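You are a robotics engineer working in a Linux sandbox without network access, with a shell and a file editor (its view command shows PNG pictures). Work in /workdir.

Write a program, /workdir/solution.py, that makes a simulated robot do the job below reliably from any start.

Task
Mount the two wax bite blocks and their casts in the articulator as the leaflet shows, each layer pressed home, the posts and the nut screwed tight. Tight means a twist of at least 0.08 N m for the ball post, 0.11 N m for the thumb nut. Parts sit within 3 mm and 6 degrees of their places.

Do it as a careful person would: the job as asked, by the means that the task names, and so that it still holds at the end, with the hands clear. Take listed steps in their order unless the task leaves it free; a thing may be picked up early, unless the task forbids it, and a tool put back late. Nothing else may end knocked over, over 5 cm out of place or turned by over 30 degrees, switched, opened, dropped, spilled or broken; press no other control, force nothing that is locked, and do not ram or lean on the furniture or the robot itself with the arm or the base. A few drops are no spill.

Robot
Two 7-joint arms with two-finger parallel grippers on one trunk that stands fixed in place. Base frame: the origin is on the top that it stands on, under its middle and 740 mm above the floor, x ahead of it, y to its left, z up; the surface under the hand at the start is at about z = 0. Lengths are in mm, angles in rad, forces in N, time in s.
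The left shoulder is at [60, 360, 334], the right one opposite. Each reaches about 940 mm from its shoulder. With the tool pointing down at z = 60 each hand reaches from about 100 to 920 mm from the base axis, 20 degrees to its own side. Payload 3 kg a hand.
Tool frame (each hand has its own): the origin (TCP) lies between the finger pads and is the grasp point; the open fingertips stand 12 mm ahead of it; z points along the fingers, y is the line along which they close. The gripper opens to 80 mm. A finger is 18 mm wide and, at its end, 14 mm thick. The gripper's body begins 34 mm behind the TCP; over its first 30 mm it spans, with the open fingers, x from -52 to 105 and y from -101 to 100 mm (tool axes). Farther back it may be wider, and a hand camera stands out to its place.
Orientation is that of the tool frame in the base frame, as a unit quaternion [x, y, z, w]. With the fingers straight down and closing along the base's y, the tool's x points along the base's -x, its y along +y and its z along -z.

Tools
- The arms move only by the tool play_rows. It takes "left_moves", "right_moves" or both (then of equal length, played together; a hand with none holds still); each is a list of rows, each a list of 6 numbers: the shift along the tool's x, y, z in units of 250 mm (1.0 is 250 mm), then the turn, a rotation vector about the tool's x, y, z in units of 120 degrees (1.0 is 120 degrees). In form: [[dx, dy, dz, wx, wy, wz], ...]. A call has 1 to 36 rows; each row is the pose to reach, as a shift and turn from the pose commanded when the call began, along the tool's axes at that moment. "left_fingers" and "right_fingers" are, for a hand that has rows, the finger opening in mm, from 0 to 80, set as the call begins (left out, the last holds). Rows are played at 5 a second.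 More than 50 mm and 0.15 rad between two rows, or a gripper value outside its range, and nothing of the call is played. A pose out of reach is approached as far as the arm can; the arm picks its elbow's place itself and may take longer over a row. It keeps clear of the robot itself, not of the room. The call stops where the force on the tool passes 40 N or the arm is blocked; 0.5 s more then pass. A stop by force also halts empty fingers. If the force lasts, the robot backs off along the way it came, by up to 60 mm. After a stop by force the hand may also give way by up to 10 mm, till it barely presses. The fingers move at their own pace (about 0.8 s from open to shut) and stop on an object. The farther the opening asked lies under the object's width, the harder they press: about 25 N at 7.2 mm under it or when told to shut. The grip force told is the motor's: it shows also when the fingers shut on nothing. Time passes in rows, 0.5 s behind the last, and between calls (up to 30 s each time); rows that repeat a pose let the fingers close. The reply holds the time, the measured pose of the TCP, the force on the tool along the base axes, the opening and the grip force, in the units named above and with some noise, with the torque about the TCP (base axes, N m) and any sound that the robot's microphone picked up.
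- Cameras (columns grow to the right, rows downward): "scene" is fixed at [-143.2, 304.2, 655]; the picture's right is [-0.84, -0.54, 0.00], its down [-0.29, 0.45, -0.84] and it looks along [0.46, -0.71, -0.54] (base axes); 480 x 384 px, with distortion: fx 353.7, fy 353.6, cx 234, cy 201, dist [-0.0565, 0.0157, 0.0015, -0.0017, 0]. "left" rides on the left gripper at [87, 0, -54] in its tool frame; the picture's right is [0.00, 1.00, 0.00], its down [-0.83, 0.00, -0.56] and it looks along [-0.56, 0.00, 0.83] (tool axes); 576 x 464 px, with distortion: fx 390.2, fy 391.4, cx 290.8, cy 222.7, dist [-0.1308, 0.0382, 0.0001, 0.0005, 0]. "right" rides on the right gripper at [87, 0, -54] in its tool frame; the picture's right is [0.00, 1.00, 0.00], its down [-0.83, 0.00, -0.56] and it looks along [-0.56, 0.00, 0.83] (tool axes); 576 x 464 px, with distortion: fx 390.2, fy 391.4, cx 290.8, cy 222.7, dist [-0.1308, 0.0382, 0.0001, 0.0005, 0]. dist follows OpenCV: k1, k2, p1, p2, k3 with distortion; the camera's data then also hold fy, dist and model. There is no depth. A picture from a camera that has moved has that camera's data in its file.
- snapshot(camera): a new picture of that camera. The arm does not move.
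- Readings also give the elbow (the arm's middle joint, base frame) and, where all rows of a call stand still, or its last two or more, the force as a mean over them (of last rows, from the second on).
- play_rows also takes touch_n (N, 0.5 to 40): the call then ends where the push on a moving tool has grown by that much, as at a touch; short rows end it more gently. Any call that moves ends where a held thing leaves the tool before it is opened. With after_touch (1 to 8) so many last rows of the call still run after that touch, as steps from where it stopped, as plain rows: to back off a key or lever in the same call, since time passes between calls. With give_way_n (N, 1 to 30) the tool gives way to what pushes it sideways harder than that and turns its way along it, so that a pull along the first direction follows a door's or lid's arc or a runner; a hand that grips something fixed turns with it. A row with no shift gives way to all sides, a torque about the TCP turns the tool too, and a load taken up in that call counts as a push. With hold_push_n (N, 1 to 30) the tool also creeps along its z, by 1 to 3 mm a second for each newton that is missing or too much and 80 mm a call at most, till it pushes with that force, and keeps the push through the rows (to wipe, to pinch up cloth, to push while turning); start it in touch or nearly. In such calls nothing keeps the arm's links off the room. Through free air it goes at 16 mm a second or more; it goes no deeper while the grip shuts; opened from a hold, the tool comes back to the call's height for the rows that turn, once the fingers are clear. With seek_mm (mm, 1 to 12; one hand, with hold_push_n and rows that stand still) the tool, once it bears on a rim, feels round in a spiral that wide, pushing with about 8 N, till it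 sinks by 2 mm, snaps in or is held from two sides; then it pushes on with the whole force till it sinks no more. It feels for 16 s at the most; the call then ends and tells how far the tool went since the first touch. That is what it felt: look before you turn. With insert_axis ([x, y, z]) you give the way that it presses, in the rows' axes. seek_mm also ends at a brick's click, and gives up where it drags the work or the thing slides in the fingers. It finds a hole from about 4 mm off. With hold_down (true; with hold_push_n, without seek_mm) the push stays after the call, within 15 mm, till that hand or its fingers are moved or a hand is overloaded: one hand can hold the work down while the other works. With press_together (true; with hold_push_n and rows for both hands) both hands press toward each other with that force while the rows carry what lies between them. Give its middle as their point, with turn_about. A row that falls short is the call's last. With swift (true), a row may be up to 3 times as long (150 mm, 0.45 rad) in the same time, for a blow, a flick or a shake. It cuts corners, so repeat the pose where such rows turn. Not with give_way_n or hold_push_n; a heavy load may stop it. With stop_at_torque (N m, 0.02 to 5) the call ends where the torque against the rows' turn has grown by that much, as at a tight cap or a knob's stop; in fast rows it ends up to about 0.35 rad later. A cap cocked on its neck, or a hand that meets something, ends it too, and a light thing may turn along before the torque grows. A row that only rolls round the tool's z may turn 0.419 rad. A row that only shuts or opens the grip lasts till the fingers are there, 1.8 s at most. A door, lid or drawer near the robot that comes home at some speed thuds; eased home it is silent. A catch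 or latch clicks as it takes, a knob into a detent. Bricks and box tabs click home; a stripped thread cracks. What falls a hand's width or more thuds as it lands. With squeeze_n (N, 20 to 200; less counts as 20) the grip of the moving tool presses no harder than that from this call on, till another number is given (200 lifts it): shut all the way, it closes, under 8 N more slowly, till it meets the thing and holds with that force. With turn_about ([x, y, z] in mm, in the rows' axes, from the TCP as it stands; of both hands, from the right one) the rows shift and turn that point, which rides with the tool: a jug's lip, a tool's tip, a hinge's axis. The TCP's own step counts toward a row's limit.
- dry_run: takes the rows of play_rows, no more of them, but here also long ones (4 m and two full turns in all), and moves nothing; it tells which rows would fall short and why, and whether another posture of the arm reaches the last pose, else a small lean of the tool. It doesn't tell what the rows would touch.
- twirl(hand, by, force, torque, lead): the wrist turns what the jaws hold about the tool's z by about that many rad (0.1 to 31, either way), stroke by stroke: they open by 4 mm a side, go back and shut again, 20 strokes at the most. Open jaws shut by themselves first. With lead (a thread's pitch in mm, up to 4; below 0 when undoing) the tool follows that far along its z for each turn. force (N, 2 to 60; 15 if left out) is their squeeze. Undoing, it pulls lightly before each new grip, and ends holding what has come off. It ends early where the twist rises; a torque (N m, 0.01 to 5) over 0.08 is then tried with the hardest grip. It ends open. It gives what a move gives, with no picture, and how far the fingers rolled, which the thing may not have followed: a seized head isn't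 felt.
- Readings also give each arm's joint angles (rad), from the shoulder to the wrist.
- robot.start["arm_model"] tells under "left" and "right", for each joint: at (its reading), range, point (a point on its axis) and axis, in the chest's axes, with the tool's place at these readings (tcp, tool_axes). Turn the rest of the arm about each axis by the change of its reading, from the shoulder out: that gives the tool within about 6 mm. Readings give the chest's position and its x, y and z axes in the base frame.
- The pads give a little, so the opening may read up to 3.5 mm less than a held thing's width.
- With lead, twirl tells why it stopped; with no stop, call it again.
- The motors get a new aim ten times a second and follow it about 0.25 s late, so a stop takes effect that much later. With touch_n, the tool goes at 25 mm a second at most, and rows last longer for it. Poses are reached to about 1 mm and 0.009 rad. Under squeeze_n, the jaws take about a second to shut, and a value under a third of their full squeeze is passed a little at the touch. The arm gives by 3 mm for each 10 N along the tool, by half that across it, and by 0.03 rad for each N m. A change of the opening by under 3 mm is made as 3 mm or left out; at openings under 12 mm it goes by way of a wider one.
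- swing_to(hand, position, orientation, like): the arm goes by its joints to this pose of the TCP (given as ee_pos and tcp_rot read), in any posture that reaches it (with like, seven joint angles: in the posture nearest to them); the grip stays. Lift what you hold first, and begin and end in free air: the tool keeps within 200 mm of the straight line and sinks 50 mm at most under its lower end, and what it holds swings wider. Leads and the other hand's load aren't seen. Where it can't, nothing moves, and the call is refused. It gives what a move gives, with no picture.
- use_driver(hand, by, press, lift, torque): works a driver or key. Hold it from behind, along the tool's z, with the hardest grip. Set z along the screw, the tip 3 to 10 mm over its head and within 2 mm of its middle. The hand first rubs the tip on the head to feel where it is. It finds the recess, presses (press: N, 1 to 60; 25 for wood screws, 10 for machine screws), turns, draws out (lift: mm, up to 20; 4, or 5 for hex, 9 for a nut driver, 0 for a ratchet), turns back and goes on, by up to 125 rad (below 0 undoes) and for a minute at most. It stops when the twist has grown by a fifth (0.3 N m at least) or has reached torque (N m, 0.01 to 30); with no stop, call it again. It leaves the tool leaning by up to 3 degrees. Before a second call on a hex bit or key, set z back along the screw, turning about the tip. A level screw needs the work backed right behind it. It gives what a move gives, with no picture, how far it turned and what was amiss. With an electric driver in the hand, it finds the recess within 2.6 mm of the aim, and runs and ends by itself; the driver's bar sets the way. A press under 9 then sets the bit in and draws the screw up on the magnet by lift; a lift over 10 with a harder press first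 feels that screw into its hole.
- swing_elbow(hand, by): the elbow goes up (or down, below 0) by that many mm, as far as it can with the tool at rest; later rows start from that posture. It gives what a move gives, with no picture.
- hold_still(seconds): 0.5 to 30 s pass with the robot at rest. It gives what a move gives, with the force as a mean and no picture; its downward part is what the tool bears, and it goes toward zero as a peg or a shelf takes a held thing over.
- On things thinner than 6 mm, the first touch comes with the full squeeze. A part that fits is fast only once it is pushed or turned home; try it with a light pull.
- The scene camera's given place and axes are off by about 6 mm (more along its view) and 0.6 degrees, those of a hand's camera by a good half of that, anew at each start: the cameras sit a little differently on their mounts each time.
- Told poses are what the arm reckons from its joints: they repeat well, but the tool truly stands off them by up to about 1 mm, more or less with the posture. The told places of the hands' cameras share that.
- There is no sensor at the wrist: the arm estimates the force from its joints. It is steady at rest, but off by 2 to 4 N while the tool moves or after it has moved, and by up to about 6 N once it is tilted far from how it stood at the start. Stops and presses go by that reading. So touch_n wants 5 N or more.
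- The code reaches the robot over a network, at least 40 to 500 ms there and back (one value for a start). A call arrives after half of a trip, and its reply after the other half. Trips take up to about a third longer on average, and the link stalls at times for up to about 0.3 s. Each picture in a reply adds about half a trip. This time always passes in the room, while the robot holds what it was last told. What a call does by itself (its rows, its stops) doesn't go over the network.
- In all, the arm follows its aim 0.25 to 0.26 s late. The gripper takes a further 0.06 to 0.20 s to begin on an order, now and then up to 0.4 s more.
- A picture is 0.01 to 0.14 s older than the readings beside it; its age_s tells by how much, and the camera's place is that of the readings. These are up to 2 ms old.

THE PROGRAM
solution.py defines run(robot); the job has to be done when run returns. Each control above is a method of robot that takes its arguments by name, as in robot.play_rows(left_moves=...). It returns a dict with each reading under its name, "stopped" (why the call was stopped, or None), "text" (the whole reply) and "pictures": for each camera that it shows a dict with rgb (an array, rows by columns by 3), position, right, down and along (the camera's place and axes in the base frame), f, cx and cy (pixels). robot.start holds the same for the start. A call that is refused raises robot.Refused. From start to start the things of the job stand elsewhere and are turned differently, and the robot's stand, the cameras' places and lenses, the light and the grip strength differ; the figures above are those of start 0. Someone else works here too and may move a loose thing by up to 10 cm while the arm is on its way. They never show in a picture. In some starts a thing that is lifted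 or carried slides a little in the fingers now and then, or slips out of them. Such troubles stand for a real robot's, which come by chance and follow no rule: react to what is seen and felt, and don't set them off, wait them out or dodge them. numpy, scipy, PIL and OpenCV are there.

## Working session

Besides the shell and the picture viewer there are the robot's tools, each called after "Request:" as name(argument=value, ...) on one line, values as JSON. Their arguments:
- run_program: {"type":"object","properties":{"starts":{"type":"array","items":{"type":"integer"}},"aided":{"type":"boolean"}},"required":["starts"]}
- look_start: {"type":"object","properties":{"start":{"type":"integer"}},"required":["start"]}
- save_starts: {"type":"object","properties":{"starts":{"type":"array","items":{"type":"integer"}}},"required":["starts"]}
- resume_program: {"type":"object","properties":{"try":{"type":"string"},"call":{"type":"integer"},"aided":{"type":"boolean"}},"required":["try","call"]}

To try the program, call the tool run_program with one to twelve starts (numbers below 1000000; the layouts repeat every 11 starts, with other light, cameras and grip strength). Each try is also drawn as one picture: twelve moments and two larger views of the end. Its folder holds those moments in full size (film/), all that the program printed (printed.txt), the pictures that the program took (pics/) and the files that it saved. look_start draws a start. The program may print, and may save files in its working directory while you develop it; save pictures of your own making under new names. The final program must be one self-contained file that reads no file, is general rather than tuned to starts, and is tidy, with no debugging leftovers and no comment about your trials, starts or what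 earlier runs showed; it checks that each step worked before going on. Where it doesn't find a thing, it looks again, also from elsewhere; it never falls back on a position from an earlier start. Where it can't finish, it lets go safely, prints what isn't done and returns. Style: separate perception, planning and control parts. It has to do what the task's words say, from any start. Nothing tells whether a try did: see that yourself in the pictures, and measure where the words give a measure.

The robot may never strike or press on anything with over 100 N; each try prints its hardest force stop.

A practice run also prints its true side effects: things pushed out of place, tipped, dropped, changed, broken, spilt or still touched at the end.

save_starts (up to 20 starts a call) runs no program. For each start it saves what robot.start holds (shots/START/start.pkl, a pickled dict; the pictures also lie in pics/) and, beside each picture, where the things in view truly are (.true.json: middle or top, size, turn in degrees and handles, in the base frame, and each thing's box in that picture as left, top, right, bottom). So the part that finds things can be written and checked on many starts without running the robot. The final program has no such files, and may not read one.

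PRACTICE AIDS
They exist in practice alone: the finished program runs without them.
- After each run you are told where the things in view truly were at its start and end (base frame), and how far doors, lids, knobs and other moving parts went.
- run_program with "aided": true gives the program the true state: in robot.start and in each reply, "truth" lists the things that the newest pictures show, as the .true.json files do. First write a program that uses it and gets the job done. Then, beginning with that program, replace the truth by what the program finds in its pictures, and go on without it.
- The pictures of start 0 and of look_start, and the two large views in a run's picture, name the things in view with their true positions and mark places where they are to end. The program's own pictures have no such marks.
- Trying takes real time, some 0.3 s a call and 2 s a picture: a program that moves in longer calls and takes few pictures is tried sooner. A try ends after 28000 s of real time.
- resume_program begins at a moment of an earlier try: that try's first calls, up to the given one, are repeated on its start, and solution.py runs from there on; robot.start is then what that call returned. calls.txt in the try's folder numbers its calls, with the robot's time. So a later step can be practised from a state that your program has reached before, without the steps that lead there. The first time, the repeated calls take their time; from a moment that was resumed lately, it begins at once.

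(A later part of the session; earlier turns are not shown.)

```bash
cd /workdir; wc -l src/*.py dev/*.py; cat src/10_geometry.py src/20_models.py src/25_parts.py
```

```text
   193 src/10_geometry.py
    96 src/20_models.py
   128 src/25_parts.py
   197 src/30_vision.py
   104 src/33_detect.py
   177 src/35_survey.py
   394 src/40_planning.py
   123 src/50_control.py
   339 src/60_job.py
    48 dev/ba.py
     3 dev/core.py
    35 dev/data.py
    20 dev/det.py
    27 dev/det2.py
    17 dev/e1.py
    33 dev/e2.py
    78 dev/e3.py
    82 dev/e4.py
    30 dev/e5.py
    26 dev/e6.py
    38 dev/feas.py
    18 dev/hand.py
    45 dev/kin.py
    11 dev/layouts.py
    36 dev/lib0.py
    36 dev/lib1.py
   106 dev/lib2.py
   102 dev/rig.py
   120 dev/shapes.py
    12 dev/sheet.py
    20 dev/show.py
    22 dev/survey_data.py
    35 dev/why.py
  2751 total
import contextlib
import functools
import itertools
import re
from dataclasses import dataclass, field, replace

import cv2
import numpy as np
from scipy.interpolate import CubicSpline
from scipy.ndimage import gaussian_filter1d, maximum_filter1d
from scipy.spatial.distance import cdist
from scipy.spatial.transform import Rotation


# ----------------------------------------------------------------------------------------------
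# Geometry. Poses are 4 x 4 matrices, lengths are in mm, angles in degrees unless said otherwise.
# ----------------------------------------------------------------------------------------------

def pose_of(position=(0, 0, 0), rotation=None):
    pose = np.eye(4)
    pose[:3, 3] = position
    if rotation is not None:
        pose[:3, :3] = rotation
    return pose


def shift(x=0.0, y=0.0, z=0.0):
    return pose_of((x, y, z))


NOWHERE = shift(1e4)


def spin(vector):
    """Rotation matrix of a rotation vector in rad."""
    return cv2.Rodrigues(np.asarray(vector, float))[0]


def spin_of(rotation):
    return Rotation.from_matrix(rotation[:3, :3]).as_rotvec()


def turn(axis, degrees):
    return pose_of(rotation=spin(np.eye(3)["xyz".index(axis)] * np.radians(degrees)))


def inverse(pose):
    return pose_of(-pose[:3, :3].T @ pose[:3, 3], pose[:3, :3].T)


def apply(pose, points):
    return np.asarray(points, float) @ pose[:3, :3].T + pose[:3, 3]


def yaw_of(pose):
    return np.degrees(np.arctan2(pose[1, 0] - pose[0, 1], pose[0, 0] + pose[1, 1]))


def lean_of(pose):
    return np.degrees(np.arccos(np.clip(pose[2, 2], -1, 1)))


def level(pose):
    return pose_of(pose[:3, 3]) @ turn("z", yaw_of(pose))


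def at_height(pose, z):
    return pose_of((pose[0, 3], pose[1, 3], z), pose[:3, :3])


def above(pose, height):
    return shift(z=height) @ pose


def wrap(degrees):
    return (degrees + 180) % 360 - 180


def unit(vectors):
    return vectors / np.maximum(np.linalg.norm(vectors, axis=-1, keepdims=True), 1e-9)


def distance(a, b):
    return float(np.linalg.norm(a[:3, 3] - b[:3, 3]))


def angle(a, b):
    return float(np.degrees(np.linalg.norm(spin_of(inverse(a) @ b))))


def between(a, b, share):
    rotation = a[:3, :3] @ spin(spin_of(inverse(a) @ b) * share)
    return pose_of(a[:3, 3] + share * (b[:3, 3] - a[:3, 3]), rotation)


class Mesh:
    """Closed shells, each lofted through rings of equally many points."""

    CREASE = np.cos(np.radians(55))

    def __init__(self, *lofts):
        self.lofts = [np.asarray(loft, float) for loft in lofts]
        points, faces, count = [], [], 0
        for loft in self.lofts:
            shell_points, shell_faces = self._shell(loft)
            points.append(shell_points)
            faces.append(shell_faces + count)
            count += len(shell_points)
        self.points, self.faces = np.vstack(points), np.vstack(faces)
        a, b, c = self.points[self.faces].transpose(1, 0, 2)
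        self.normals = unit(np.cross(b - a, c - a))
        sides = np.sort(self.faces[:, [0, 1, 1, 2, 2, 0]].reshape(-1, 2), axis=1)
        order = np.lexsort(sides.T)
        self.edges, self.edge_faces = sides[order[::2]], (order // 3).reshape(-1, 2)
        first, second = self.normals[self.edge_faces].transpose(1, 0, 2)
        self.creases = (first * second).sum(1) < self.CREASE

    @staticmethod
    def _shell(loft):
        rings, size = loft.shape[:2]
        points = np.vstack([loft.reshape(-1, 3), loft[0].mean(0), loft[-1].mean(0)])
        here, beside = np.arange(size), (np.arange(size) + 1) % size
        last, hub = (rings - 1) * size, np.full(size, rings * size)
        faces = [np.c_[beside, here, hub], np.c_[last + here, last + beside, hub + 1]]
        for start in range(0, last, size):
            faces += [np.c_[here, beside, beside + size] + start, np.c_[here, beside + size, here + size] + start]
        faces = np.vstack(faces)
        return points, faces if np.linalg.det(points[faces]).sum() > 0 else faces[:, ::-1]


def mirrored(half):
    """Outline from its half at x >= 0."""
    half = np.asarray(half, float)
    return np.vstack([half, (half[half[:, 0] > 0] * (-1, 1))[::-1]])


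def rounded(outline, radius):
    """Outline with its corners replaced by curves that begin so far from them."""
    back, ahead = (unit(np.roll(outline, step, 0) - outline) * radius for step in (1, -1))
    curves = [outline + back * (1 - s) ** 2 + ahead * s ** 2 for s in (0, 0.33, 0.67, 1)]
    return np.stack(curves, 1).reshape(-1, 2)


def prism(outline, levels):
    """Loft of an outline through (scale, height) levels."""
    return [np.c_[outline * scale, np.full(len(outline), z)] for scale, z in levels]


def slab(outline, bottom, top, hub):
    """Loft of a flat plate whose outline is star-shaped about the hub."""
    return np.array(prism(outline - hub, [(1e-3, bottom), (1, bottom), (1, top), (1e-3, top)])) + (*hub, 0)


def lathe(profile, x=0.0, y=0.0, sides=20):
    """Loft of a (radius, height) profile about an upright axis."""
    angles = np.arange(sides) * 2 * np.pi / sides
    circle = np.c_[np.cos(angles), np.sin(angles)] * 2 / (1 + np.cos(np.pi / sides))
    return np.array(prism(circle, profile)) + (x, y, 0)


def block(x, y, z):
    return prism(np.array([(x[0], y[0]), (x[1], y[0]), (x[1], y[1]), (x[0], y[1])]), [(1, z[0]), (1, z[1])])


def sweep(half_arch, section, end=1.0, stations=21, swell=0.0):
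    """Loft of an (outward, height) section along an arch; swell moves its outer half out at each station."""
    half = np.asarray(half_arch, float)
    curve = CubicSpline(np.linspace(-1, 1, 2 * len(half) - 1), np.vstack([(half[:0:-1] * (-1, 1)), half]))
    along = np.linspace(-end, end, stations)
    outward = unit(curve(along, 1)[:, ::-1] * (1, -1))
    offset, height = np.asarray(section, float).T
    offset = offset + np.outer(np.broadcast_to(swell, stations), offset > 0)
    plan = curve(along)[:, None] + outward[:, None] * offset[..., None]
    return np.dstack([plan, np.tile(height, (stations, 1))])


@functools.cache
def surface_balls(mesh):
    """Small balls spread over the surface of a mesh, its corners included."""
    shares = np.array([(a, b, 16 - a - b) for a in range(17) for b in range(17 - a)]) / 16
    points = (shares @ mesh.points[mesh.faces]).reshape(-1, 3)
    points = points[np.argsort(-np.linalg.norm(points - points.mean(0), axis=1))]
    points = points[np.unique(np.floor(points / 8), axis=0, return_index=True)[1]]
    return np.c_[points, np.full(len(points), 0.5)]


def placed_balls(mesh, pose):
    balls = surface_balls(mesh)
    return np.c_[apply(pose, balls[:, :3]), balls[:, 3]]


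def joined(groups):
    return np.vstack([np.zeros((0, 4)), *groups])


# ----------------------------------------------------------------------------------------------
# The kit. In a part's frame x runs across, y to the rear and z up from where the part rests.
# ----------------------------------------------------------------------------------------------

KEYS = ((18, 13), (-18, 13), (0, -16))
STUDS = ((50, 64), (-50, 64))
PEG = (0, -68)
PLATE_OUTLINE = mirrored([(0, -29), (15.3, -27.9), (24.1, -24.9), (30.1, -19.9), (33.7, -12.8), (34.9, 0),
                          (33.7, 12.8), (30.1, 19.9), (24.1, 24.9), (15.3, 27.9), (0, 29)])
CAST_OUTLINE = mirrored([(0, -30.4), (19, -24.9), (33, 2), (33, 20), (25, 28.5)])
CAST_ARCH = [(0, -22), (8.5, -18.4), (15, -9.6), (19.6, 1), (22, 11), (23.5, 23.5)]
WAX_ARCH = [(0, -15.2), (7.6, -12), (14.3, -4.6), (18.7, 5.3), (21.6, 15.5), (23.5, 27.4)]


def keys(z, places=KEYS):
    return [lathe([(3.5, z), (3.2, z + 2.5), (2, z + 5)], x, y, 10) for x, y in places]


def spot(radius, z, x=0, y=0):
    return lathe([(radius, z), (radius, z + 0.05)], x, y, 12)


def heel(side):
    angles = np.arange(8) * np.pi / 4
    return [np.c_[side * (x + half_width * np.cos(angles)), np.full(8, y), z + half_height * np.sin(angles)]
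            for x, half_width, y, z, half_height in ((23.1, 13.2, 21, 15.1, 7.6), (23.8, 9.9, 29, 14.6, 4.9),
                                                     (24.2, 5.5, 33.6, 11.6, 5.5))]


MESHES = {
    "base": Mesh(
        slab(rounded(mirrored([(22, -90), (40, -20), (40, 35), (66, 46), (66, 80)]), 4), 3.5, 13, (0, 60)),
        spot(6.8, 13), *keys(13), lathe([(3.9, 13), (3.6, 16), (2.2, 19)], *PEG, 10),
        *[lathe([(3, 13), (3, 21.5), (2, 22.5)], x, y, 10) for x, y in STUDS]),
    "white plate": Mesh(prism(PLATE_OUTLINE, [(1, 0), (1, 6.5), (0.93, 13.5), (0.99, 19), (0.985, 20)]), *keys(20)),
    "horseshoe cast": Mesh(
        prism(CAST_OUTLINE, [(1, 0), (1, 6.8)]), heel(1), heel(-1),
        sweep(CAST_ARCH, [(8.2, 6.6), (12.8, 14.9), (12.1, 17.6), (-7.9, 19.8), (-12.2, 15), (-8.1, 6.7)]),
        sweep(CAST_ARCH, [(6.4, 19.4), (4.8, 24.9), (3, 26.4), (-3.8, 26.4), (-4.3, 25.3), (-7.7, 19.6)], 0.9, 17)),
    "horseshoe block": Mesh(
        sweep(WAX_ARCH, [(9.3, 0.9), (8.3, 5.8), (-7.9, 6.5), (-9.6, 1.2)]),
        sweep(WAX_ARCH, [(8.2, 5.8), (5.7, 13), (5.9, 17), (4.4, 20.2), (-5, 20.2), (-6.4, 17), (-6, 12), (-8, 5.8)], 0.93)),
    "palate block": Mesh(
        sweep(WAX_ARCH, [(9.3, 18.4), (7, 13.8), (-6.1, 10.1), (-9.5, 18)]),
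        sweep(WAX_ARCH, [(6.7, 13.8), (4.9, 2), (4.2, 0), (-4.6, 0), (-6.4, 2.3), (-6.6, 11.4)], 0.94),
        [np.c_[np.array([15.1, 6.3, -6.3, -15.1]) * scale, np.full(4, y), [17.5, 18.3, 18.3, 17.5]]
         for scale, y in ((0.3, -8), (1, 26))]),
    "keyed cast": Mesh(
        prism(CAST_OUTLINE, [(1, 8.8), (1, 21.3)]), *keys(21.3),
        sweep([(0, -20), (7, -17.5), (13, -11), (17.5, -2), (20.5, 9), (22, 21)],
              [(6.5, 8.8), (4.5, 2), (0, 0), (-4.5, 2), (-6.5, 8.8)], 1, 11)),
    "blue plate": Mesh(
        prism(PLATE_OUTLINE, [(0.99, 0), (1, 1.5), (1, 6.5), (0.91, 10), (0.99, 14.8)]),
        prism(PLATE_OUTLINE, [(1, 14.8), (1, 20.2)]), *keys(20.2, [(0, 18)]),
        lathe([(3, 20.2), (3, 36), (2, 37)], sides=10)),
    "post": Mesh(lathe([(9, 0), (9, 66), (9.4, 66.5), (9.4, 93), (3, 101), (3, 107), (4.3, 108.5), (5, 111),
                        (4.3, 113.5), (2.5, 115.3), (0.5, 116)])),
    "incisal table": Mesh(lathe([(14.7, 0), (14.5, 9.5), (16, 9.6), (16, 13)], sides=28)),
    "top arm": Mesh(
        slab(rounded(mirrored([(12, -81), (16, -30), (16, 40), (62, 52), (62, 76)]), 3), 9.2, 17, (0, 60)),
        *[spot(3.4, 17, 0, y) for y in (0, 18, PEG[1])], lathe([(8.8, 0), (8.8, 9.2)], *PEG, 12),
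        *[lathe([(10.2, 0), (10.2, 9.2)], x, y, 12) for x, y in STUDS]),
    "thumb nut": Mesh(lathe([(8, 0), (8, 4), (13.1, 4.1), (13.1, 14.8)], sides=24), spot(3.2, 14.8)),
    "incisal pin": Mesh(lathe([(0.8, 0), (2.9, 5), (2.9, 113), (7, 113.1), (7, 127)], sides=14)),
    "rack": Mesh(block((-22, 22), (-78, 78), (0, 34))),
}


# ----------------------------------------------------------------------------------------------
# The hand, in the tool frame
# ----------------------------------------------------------------------------------------------

DOWN = turn("y", 180)
PAD_CENTRE = 3.0
HAND_BOXES = np.array([
    ((-19, -100, -60), (19, 100, -35)), ((-25, -102, -112), (25, 102, -60)), ((-31, -45, -112), (31, 45, -60)),
    ((-52, -19, -84), (0, 19, -45)), ((0, -8, -100), (55, 8, -78)), ((55, -8, -90), (80, 8, -66)),
    ((76, -18, -84), (105, 18, -47)), ((100, -18, -76), (114, 18, -58)),
    ((-47, -30, -190), (47, 30, -110)), ((-33, -47, -190), (33, 47, -110)),
    ((-38, -93, -162), (38, 0, -112)), ((-6, 0, -127), (6, 104, -110))], float)
FINGER_PAD = ((8.7, 0.1, 9.6, -5.6), (8.5, 0.2, 9.6, 9.7), (5.8, 0.2, 10.2, 11.9))
FINGER_BACK = ((8.8, 9.6, 14.4, -5.8), (8.7, 9.5, 14.3, 8.5), (7.3, 9.8, 14.5, 10.8))
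FINGER_SHANK = ((10, 23, 33, -34), (9.2, 8.2, 15.5, -5.9))


def finger_mesh(opening, pieces=(FINGER_PAD, FINGER_BACK, FINGER_SHANK)):
    return Mesh(*[[[(x, side * (opening / 2 + y), z) for x, y in ((w, inner), (w, outer), (-w, outer), (-w, inner))]
                   for w, inner, outer, z in piece] for piece in pieces for side in (1, -1)])


def finger_boxes(opening):
    one = np.array([((-9, 0, -6), (9, 14.5, 12)), ((-10, 8, -20), (10, 24, -6)), ((-10, 16, -34), (10, 33, -20))])
    one = one + (0, opening / 2, 0)
    return np.vstack([one, np.sort(one * (1, -1, 1), axis=1)])


# ----------------------------------------------------------------------------------------------
# The leaflet: what goes where, and where each part may be held
# ----------------------------------------------------------------------------------------------

@dataclass(frozen=True)
class Grip:
    """Where the pads meet a part: their middle (x, y), the height of their tips, and the turns about the
    part's z at which they may close (0 closes along y). A rough grip serves to carry but not to mount."""
    point: tuple
    turns: tuple
    width: float
    opening: float
    cost: float = 0.0
    rough: bool = False
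    aside: float = 0.0

    def pose(self, yaw, tilt, roll=0.0):
        """The tool in the part's frame; a positive tilt raises the camera's side of the hand."""
        reach = 9 * (np.cos(np.radians(tilt)) + abs(np.sin(np.radians(tilt))))
        middle = shift(*self.point) @ turn("z", yaw) @ shift(self.aside * np.sign(tilt), 0, reach)
        return middle @ turn("x", roll) @ turn("y", tilt) @ DOWN @ shift(z=-PAD_CENTRE)


def both_sides(point, yaw, *rest):
    """A grip and its mirror image."""
    return tuple(Grip((side * point[0], *point[1:]), (side * yaw, side * yaw + 180), *rest) for side in (1, -1))


@dataclass(frozen=True, eq=False)
class Part:
    """The seat is the part's pose in the base's frame; from lead_in above it on, the part may meet what guides it,
    and it goes down with the given force. The push is where the fingertips can press on it. A part either snaps
    home, or is screwed down its thread's length up to a torque, or just rests."""
    name: str
    kind: str
    seat: np.ndarray
    grips: tuple
    push: Grip = None
    snaps: bool = True
    thread: float = 0.0
    torque: float = 0.0
    lead_in: float = 6.0
    force: float = 20.0
    squeeze: float = 200.0
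    rolls: tuple = (0,)

    @property
    def mesh(self):
        return MESHES[self.kind]

    @property
    def round(self):
        return self.kind in ROUND


ROUND = ("post", "incisal table", "thumb nut", "incisal pin")
ACROSS, ALONG, ALL_ROUND = (90, 270), (0, 180), tuple(range(0, 360, 10))
ROLLS = (0, -7, 7)
PLATE_GRIPS = (Grip((0, 0, 4), ACROSS, 69.7, 80, 0.2), Grip((0, 0, 4), ALONG, 57.6, 70),
               *both_sides((0, 0, 4), 35, 68.5, 80, 1.0), *both_sides((0, 0, 4), 60, 72, 80, 1.0))
BASE = Part("articulator base", "base", np.eye(4), (Grip((0, -46, 3.5), ACROSS, 71, 80),))
RACK = Part("post holder", "rack", np.eye(4), ())
LEAFLET = (
    Part("white-topped plate", "white plate", shift(z=13), PLATE_GRIPS,
         Grip((0, 0, 20), ACROSS, 0, 14), rolls=ROLLS),
    Part("horseshoe cast", "horseshoe cast", shift(z=33), (Grip((0, 6, 5), ACROSS, 70, 80),),
         Grip((0, 0, 27), ACROSS, 0, 28)),
    Part("horseshoe bite block", "horseshoe block", shift(0, -7.8, 54.0), both_sides((20.8, 12, 10), 75, 10, 24),
         Grip((0, 5, 20.5), ACROSS, 0, 26)),
    Part("palate bite block", "palate block", shift(0, -7.8, 74.0),
         (Grip((0, 10, 4), ACROSS, 62, 74), Grip((0, 1, 4), ALONG, 51, 66, 0.5), *both_sides((5.9, 8.5, 4), 124, 65, 78, 1.0, True)),
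         Grip((0, 5, 19), ACROSS, 0, 26), squeeze=20),
    Part("keyed cast", "keyed cast", shift(z=87.3),
         (Grip((0, 7, 8), ACROSS, 66, 78), Grip((0, -1, 8), ALONG, 58.5, 72), *both_sides((1.5, 4.5, 8), 125, 68, 80, 1.0)),
         Grip((0, 0, 21.3), ACROSS, 0, 14), rolls=ROLLS),
    Part("blue-topped plate", "blue plate", shift(z=108.5), PLATE_GRIPS,
         Grip((0, 0, 20.2), ACROSS, 0, 18), rolls=ROLLS),
    *(Part(f"{name} ball post", "post", shift(*stud, 13), (Grip((0, 0, 79), ALL_ROUND, 18, 36),),
           snaps=False, thread=3, torque=0.125, lead_in=10, force=5) for name, stud in zip(("first", "second"), STUDS)),
    Part("incisal table", "incisal table", shift(*PEG, 13),
         (Grip((0, 0, 3), ALL_ROUND, 31.5, 44), Grip((0, 0, 3), ALL_ROUND, 31.5, 44, 0.3, aside=4)),
         Grip((0, 0, 13), ALL_ROUND, 0, 0), force=28),
    Part("top arm", "top arm", shift(z=119.5), (Grip((0, 24, 9.5), ACROSS, 32, 48),),
         Grip((0, 0, 17), ALONG, 0, 14), snaps=False, lead_in=17.5, force=7, rolls=ROLLS),
    Part("thumb nut", "thumb nut", shift(z=136.5), (Grip((0, 0, 4), ALL_ROUND, 26, 40),),
         Grip((0, 0, 14.8), ALL_ROUND, 0, 0), snaps=False, thread=5.5, torque=0.165, lead_in=10, force=5),
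    Part("incisal pin", "incisal pin", shift(*PEG, 26), (Grip((0, 0, 114), ALL_ROUND, 14, 34),),
         snaps=False, lead_in=111, force=4),
)
TABLE, TOP_ARM, NUT, PIN = LEAFLET[-4:]
RACK_HOLES = {"post": (-55, 0, 55), "incisal pin": (-55, 55)}
KEY_MARKS = {"white plate": Mesh(*keys(20)), "blue plate": Mesh(*keys(20.2, [(0, 18)]))}


def without(things, part):
    return {other: pose for other, pose in things.items() if other is not part}


def seat_of(part, things):
    return things[BASE] @ part.seat


def on_articulator(part, things):
    return distance(things[part], seat_of(part, things)) < 14


def before(part):
    """The base and what stands on it when it is the part's turn."""
    return [BASE, *LEAFLET[:LEAFLET.index(part)]] if part in LEAFLET else [BASE]


def assembled(part, things):
    """The things as they will stand when it is the part's turn."""
    return {**things, **{other: seat_of(other, things) for other in before(part)}}


class Setback(Exception):
    """A step did not go as planned."""


class Blocked(Setback):
    """An arm cannot get to a pose."""


class NotFound(Setback):
    """The pictures do not show a thing."""
```

```bash
cd /workdir; cat src/60_job.py
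```

```text
# ----------------------------------------------------------------------------------------------
# Handling: both arms, moving about and moving parts
# ----------------------------------------------------------------------------------------------

@dataclass
class Load:
    """A part in a hand, with its pose in the tool frame and the hold and pose in which it was taken."""
    arm: Arm
    part: Part
    in_hand: np.ndarray
    hold: Hold
    origin: np.ndarray

    @property
    def pose(self):
        return self.arm.pose @ self.in_hand

    def tool_for(self, goal, hold):
        """The tool pose that brings the part to the goal; a round part may turn so that the hand stays as planned."""
        yaw = yaw_of(hold.pose @ self.in_hand) if self.part.round else 0
        return goal @ turn("z", yaw) @ inverse(self.in_hand)


class Hands:
    def __init__(self, robot):
        self.sounds = []
        self.arms = {side: Arm(robot, side, self.sounds) for side in ("left", "right")}
        self.bench = Bench(joined(arm.chain.column() for arm in self.arms.values()))
        self.planner = Planner({side: arm.chain for side, arm in self.arms.items()}, self.bench)
        self.things = self.bench.things
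        self.load = None

    # Getting about

    def swing(self, arm, joints):
        if np.abs(arm.joints - joints).max() < 0.05:
            return
        load = self.load if self.load and self.load.arm is arm else None
        space = self.planner.space(arm.side, without(self.things, load and load.part))
        way = space.route(arm.joints, joints, arm.opening, load and (load.part.mesh, load.in_hand))
        if way is None:
            raise Blocked(f"there is no free way for the {arm.side} arm")
        risen, _, goal = arm.chain.forward([*way, joints])[0]
        if distance(arm.pose, risen) > 5 and not arm.glide(risen, pace=15):
            raise Setback(f"the {arm.side} hand was stopped as it rose")
        arm.swing(way[1])
        if distance(arm.pose, goal) > 5:
            roomy = space.way_gap(joints, arm.opening, None) > 15
            if not (arm.glide(goal, pace=15) if roomy else arm.creep(goal)):
                raise Setback(f"the {arm.side} hand was stopped as it sank")

    def park(self, arm):
        self.swing(arm, self.planner.parks[arm.side])

    def hover(self, arm, tool, height):
        """Bring the tool over a pose, in a posture from which it can go straight down."""
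        self.park(next(other for other in self.arms.values() if other is not arm))
        joints, strain = arm.chain.postures(*(above(tool, z) for z in (height, height / 2, 0)))
        if not np.isfinite(strain[0]):
            raise Blocked(f"the {arm.side} arm does not reach")
        self.swing(arm, joints[0])
        self.check_load()
        if not arm.can_reach(tool):
            raise Blocked(f"the {arm.side} arm cannot go down there")

    def approach(self, part, hold):
        """Bring the open hand over a part and return the arm with its picture."""
        arm = self.arms[hold.side]
        arm.open_to(hold.grip.opening)
        with self.planner.trying(part, hold):
            self.hover(arm, self.things[part] @ hold.pose, HOVER)
        return arm, arm.look()

    # Looking round

    def get_ready(self):
        """Park the arms and find out how their cameras sit."""
        for arm in sorted(self.arms.values(), key=lambda arm: -arm.pose[0, 3]):
            arm.glide(at_height(arm.pose, max(arm.pose[2, 3], 380)))
            arm.swing(self.planner.parks[arm.side])
        for arm in self.arms.values():
            fits = []
            while len(fits) < 3 and not any(fit.support > 0.5 for fit in fits):
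                if fits:
                    arm.glide(shift(60, 0, -40) @ arm.pose @ turn("z", 25))
                views = []
                for opening in (20, 50, 80):
                    arm.open_to(opening)
                    views.append(arm.look())
                fits.append(camera_correction(views))
            arm.correction = best_fit(fits).pose

    def overview(self, x, offset):
        """Pictures from straight above along the bench; each arm takes those of its side."""
        shots = []
        for side, ys in (("left", (80, 320, 560)), ("right", (-160, -400, -640))):
            arm, views = self.arms[side], []
            self.park(self.arms["right" if side == "left" else "left"])
            arm.open_to(80)
            for y in ys:
                camera = pose_of((x, y + offset, 450), [[0, 1, 0], [1, 0, 0], [0, 0, -1]])
                joints, strain = arm.chain.postures(camera @ inverse(CAMERA_MOUNT))
                if np.isfinite(strain[0]):
                    with contextlib.suppress(Blocked):
                        self.swing(arm, joints[0])
                        views.append(arm.look())
            if views and arm.mat is None:
                arm.mat = mat_hue(views)
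            shots += [(view, arm.mat) for view in views]
        return Overview(shots)

    def survey(self, mounted):
        """Find everything anew; if something is missing, look again from elsewhere."""
        for station in ((330, 0), (400, 120)):
            with contextlib.suppress(NotFound):
                return self.bench.survey(self.overview(*station), mounted)
        self.bench.survey(self.overview(260, -60), mounted)

    # Taking and setting down

    def check_load(self):
        if self.load and self.load.arm.opening < 4:
            part, self.load = self.load.part, None
            raise Setback(f"the {part.name} slipped out of the fingers")

    def take(self, part, hold):
        arm, view = self.approach(part, hold)
        seen = self.bench.locate(view, part)
        with self.planner.trying(part, hold):
            if not arm.creep(seen @ hold.pose):
                raise Blocked(f"the hand touched something on its way down to the {part.name}")
        arm.grasp(part.squeeze)
        if abs(arm.opening - hold.grip.width) > 5:
            raise Setback(f"the fingers did not close on the {part.name} as they should")
        self.load = Load(arm, part, inverse(arm.pose) @ seen, hold, seen)
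        return arm

    def pick_up(self, part, hold):
        arm = self.take(part, hold)
        if not arm.creep(shift(*HOVER * self.load.origin[:3, 2]) @ arm.pose, touch=20):
            raise Setback(f"the {part.name} was held back as it was lifted")
        self.check_load()

    def look_at_load(self):
        load = self.load
        self.check_load()
        view = load.arm.look()
        load.in_hand = measure_held(view, load.part, load.in_hand)
        self.things[load.part] = load.pose
        return view

    def let_go(self):
        load, self.load = self.load, None
        self.things[load.part] = load.pose
        self.back_off(load.arm, load.hold.grip.opening)

    @staticmethod
    def back_off(arm, opening):
        arm.open_to(opening)
        arm.creep(above(arm.pose, HOVER), touch=20)

    def set_down(self, spot, hold):
        load, arm = self.load, self.load.arm
        self.hover(arm, spot @ hold.pose, HOVER)
        self.look_at_load()
        tool = load.tool_for(spot, hold)
        if not arm.creep(above(tool, 4)):
            raise Setback(f"the spot for the {load.part.name} is not free")
        arm.ease(arm.press(5, tool[2, 3] - 4))
        self.let_go()
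        self.things[load.part] = at_height(level(self.things[load.part]), spot[2, 3])

    def relocate(self, move):
        """Carry a loose part to another spot; the base, which is heavy, is only raised a little and dragged."""
        if move.part is not BASE:
            self.pick_up(move.part, move.take)
            with self.planner.trying(move.part, move.put):
                return self.set_down(move.goal, move.put)
        arm = self.take(BASE, move.take)
        goal = self.load.tool_for(at_height(move.goal, self.load.origin[2, 3]), move.put)
        arm.glide(above(arm.pose, 1.5), above(goal, 1.5), goal, pace=4, spin_pace=2)
        self.let_go()
        self.bench.locate(arm.look(), BASE)

    def come_clear(self):
        """After a setback: put back what is held, and lift the hands off the work."""
        load = self.load
        if load and load.part is not BASE:
            with contextlib.suppress(Setback):
                load.arm.creep(above(load.arm.pose, load.part.lead_in + 10), touch=20)
                self.set_down(level(load.origin), load.hold)
        if self.load:
            self.load.arm.creep(at_height(self.load.arm.pose, self.load.hold.pose[2, 3]), touch=6)
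            self.let_go()
        for arm in self.arms.values():
            if arm.pose[2, 3] < 200:
                self.back_off(arm, min(80, arm.opening + 8 * arm.gripping))


# ----------------------------------------------------------------------------------------------
# The job
# ----------------------------------------------------------------------------------------------

class Job(Hands):
    ATTEMPTS = 6

    def __init__(self, robot):
        super().__init__(robot)
        self.mounted = []

    def run(self):
        try:
            self.get_ready()
            self.survey([])
            self.persist(self.make_room)
            for part in LEAFLET:
                self.persist(self.mount, part)
            print("The articulator is assembled.")
        except Setback as setback:
            print(f"Stopped: {setback}. Not done: {', '.join(part.name for part in LEAFLET[len(self.mounted):])}.")
        for arm in self.arms.values():
            with contextlib.suppress(Setback):
                self.park(arm)

    def persist(self, step, *arguments):
        """Do a step; after a setback come clear, look at everything anew and try again."""
        for attempts_left in reversed(range(self.ATTEMPTS)):
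            try:
                return step(*arguments)
            except Setback as setback:
                self.come_clear()
                if not attempts_left:
                    raise
                print(f"Trying again: {setback}.")
                self.survey(self.mounted)

    def make_room(self):
        for _ in range(4):
            move = self.planner.towards_room(self.things)
            if not move.take:
                break
            self.relocate(move)

    def mount(self, part):
        heard = len(self.sounds)
        if not on_articulator(part, self.things):
            self.put_on(self.bring(part))
        if part.thread:
            self.tighten(part)
        if part.snaps and "snap" not in self.sounds[heard:]:
            self.push_home(part)
        self.mounted.append(part)
        if "pop" in self.sounds[heard:]:
            self.push_home(next(top for top in self.mounted[::-1] if top.push and top is not TABLE))

    def bring(self, part):
        """Take the part and hold it over its seat; returns the hold for putting it on."""
        for _ in range(5):
            move = self.planner.towards_mounting(part, self.things)
            if not move.take:
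                break
            if move.part is part and distance(move.goal, seat_of(part, self.things)) < 1:
                self.pick_up(part, move.take)
                with self.planner.trying(part, move.put):
                    self.hover(self.load.arm, move.goal @ move.put.pose, approach_height(part))
                return move.put
            self.relocate(move)
        raise Setback(f"there is no room to take the {part.name} and put it on")

    def aim(self, hold):
        """Hold the load just over its seat, measure both in one picture, and return the tool pose for the seat."""
        load, part = self.load, self.load.part
        if not load.arm.creep(above(load.tool_for(seat_of(part, self.things), hold), part.lead_in + 8)):
            raise Setback(f"the {part.name} touched something on its way")
        view = self.look_at_load()
        self.bench.locate_articulator(view, part)
        seat = seat_of(part, self.things)
        if part is PIN:
            seat = self.bench.locate(view, TOP_ARM, (1, 1, 0.1, 0.1, 0.1, 1)) @ inverse(TOP_ARM.seat) @ PIN.seat
        return load.tool_for(seat, hold)

    def lower(self, tool):
        """Bring the load down, feeling its way where it enters and where it lands; returns how high it stayed."""
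        arm, part, floor = self.load.arm, self.load.part, tool[2, 3]
        arm.arrive(above(tool, part.lead_in + 5), pace=5)
        arm.creep(above(tool, part.lead_in), touch=6)
        for _ in range(3):
            if arm.pose[2, 3] > floor + 14 and arm.press(part.force, arm.pose[2, 3] - 9)[2] < part.force:
                arm.glide(at_height(arm.pose, floor + 4), pace=2.5, touch_n=7)
        load = arm.press(part.force, floor - 3)
        height = arm.pose[2, 3] - floor
        arm.ease(load)
        return height

    def put_on(self, hold):
        arm, part, heard = self.load.arm, self.load.part, len(self.sounds)
        for _ in range(3):
            height = self.lower(self.aim(hold))
            self.check_load()
            if height < part.thread + 4.5 or (part.snaps and "snap" in self.sounds[heard:]):
                self.let_go()
                return self.bench.off_seat(arm.look(), part)
        raise Setback(f"the {part.name} does not go down onto its seat")

    def push_home(self, part):
        hold = self.planner.push(part, self.things)
        if hold is None:
            raise Setback(f"there is no room to press on the {part.name}")
        arm, view = self.approach(part, hold)
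        tool = seat_of(part, self.things) @ level(self.bench.off_seat(view, part)) @ hold.pose
        arm.creep(above(tool, 6))
        arm.press(31, tool[2, 3] - 10, step=1.5)
        arm.creep(above(tool, HOVER), touch=20)
        self.bench.off_seat(arm.look(), part)

    def tighten(self, part):
        """Screw a part down its stud, stroke by stroke, until it takes the torque."""
        way = self.planner.turning(part, self.things)
        if way is None:
            raise Setback(f"there is no room to turn the {part.name}")
        hold, stroke = way
        self.things[part] = above(seat_of(part, self.things), part.thread)
        arm, view = self.approach(part, hold)
        self.bench.off_seat(view, part)
        seat = seat_of(part, self.things)
        tool = pose_of((*self.things[part][:2, 3], seat[2, 3]), seat[:3, :3]) @ hold.pose
        arm.creep(above(tool, part.thread))
        for turned in range(0, int(360 * (part.thread / PITCH + 3)), stroke):
            arm.glide(above(tool, max(0, part.thread - turned * PITCH / 360)), spin_pace=8.4, rest=2)
            if arm.twirl(stroke, 20, part.torque):
                self.back_off(arm, hold.grip.opening)
                return self.bench.off_seat(arm.look(), part)
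        raise Setback(f"the {part.name} does not get tight")


def run(robot):
    Job(robot).run()
```

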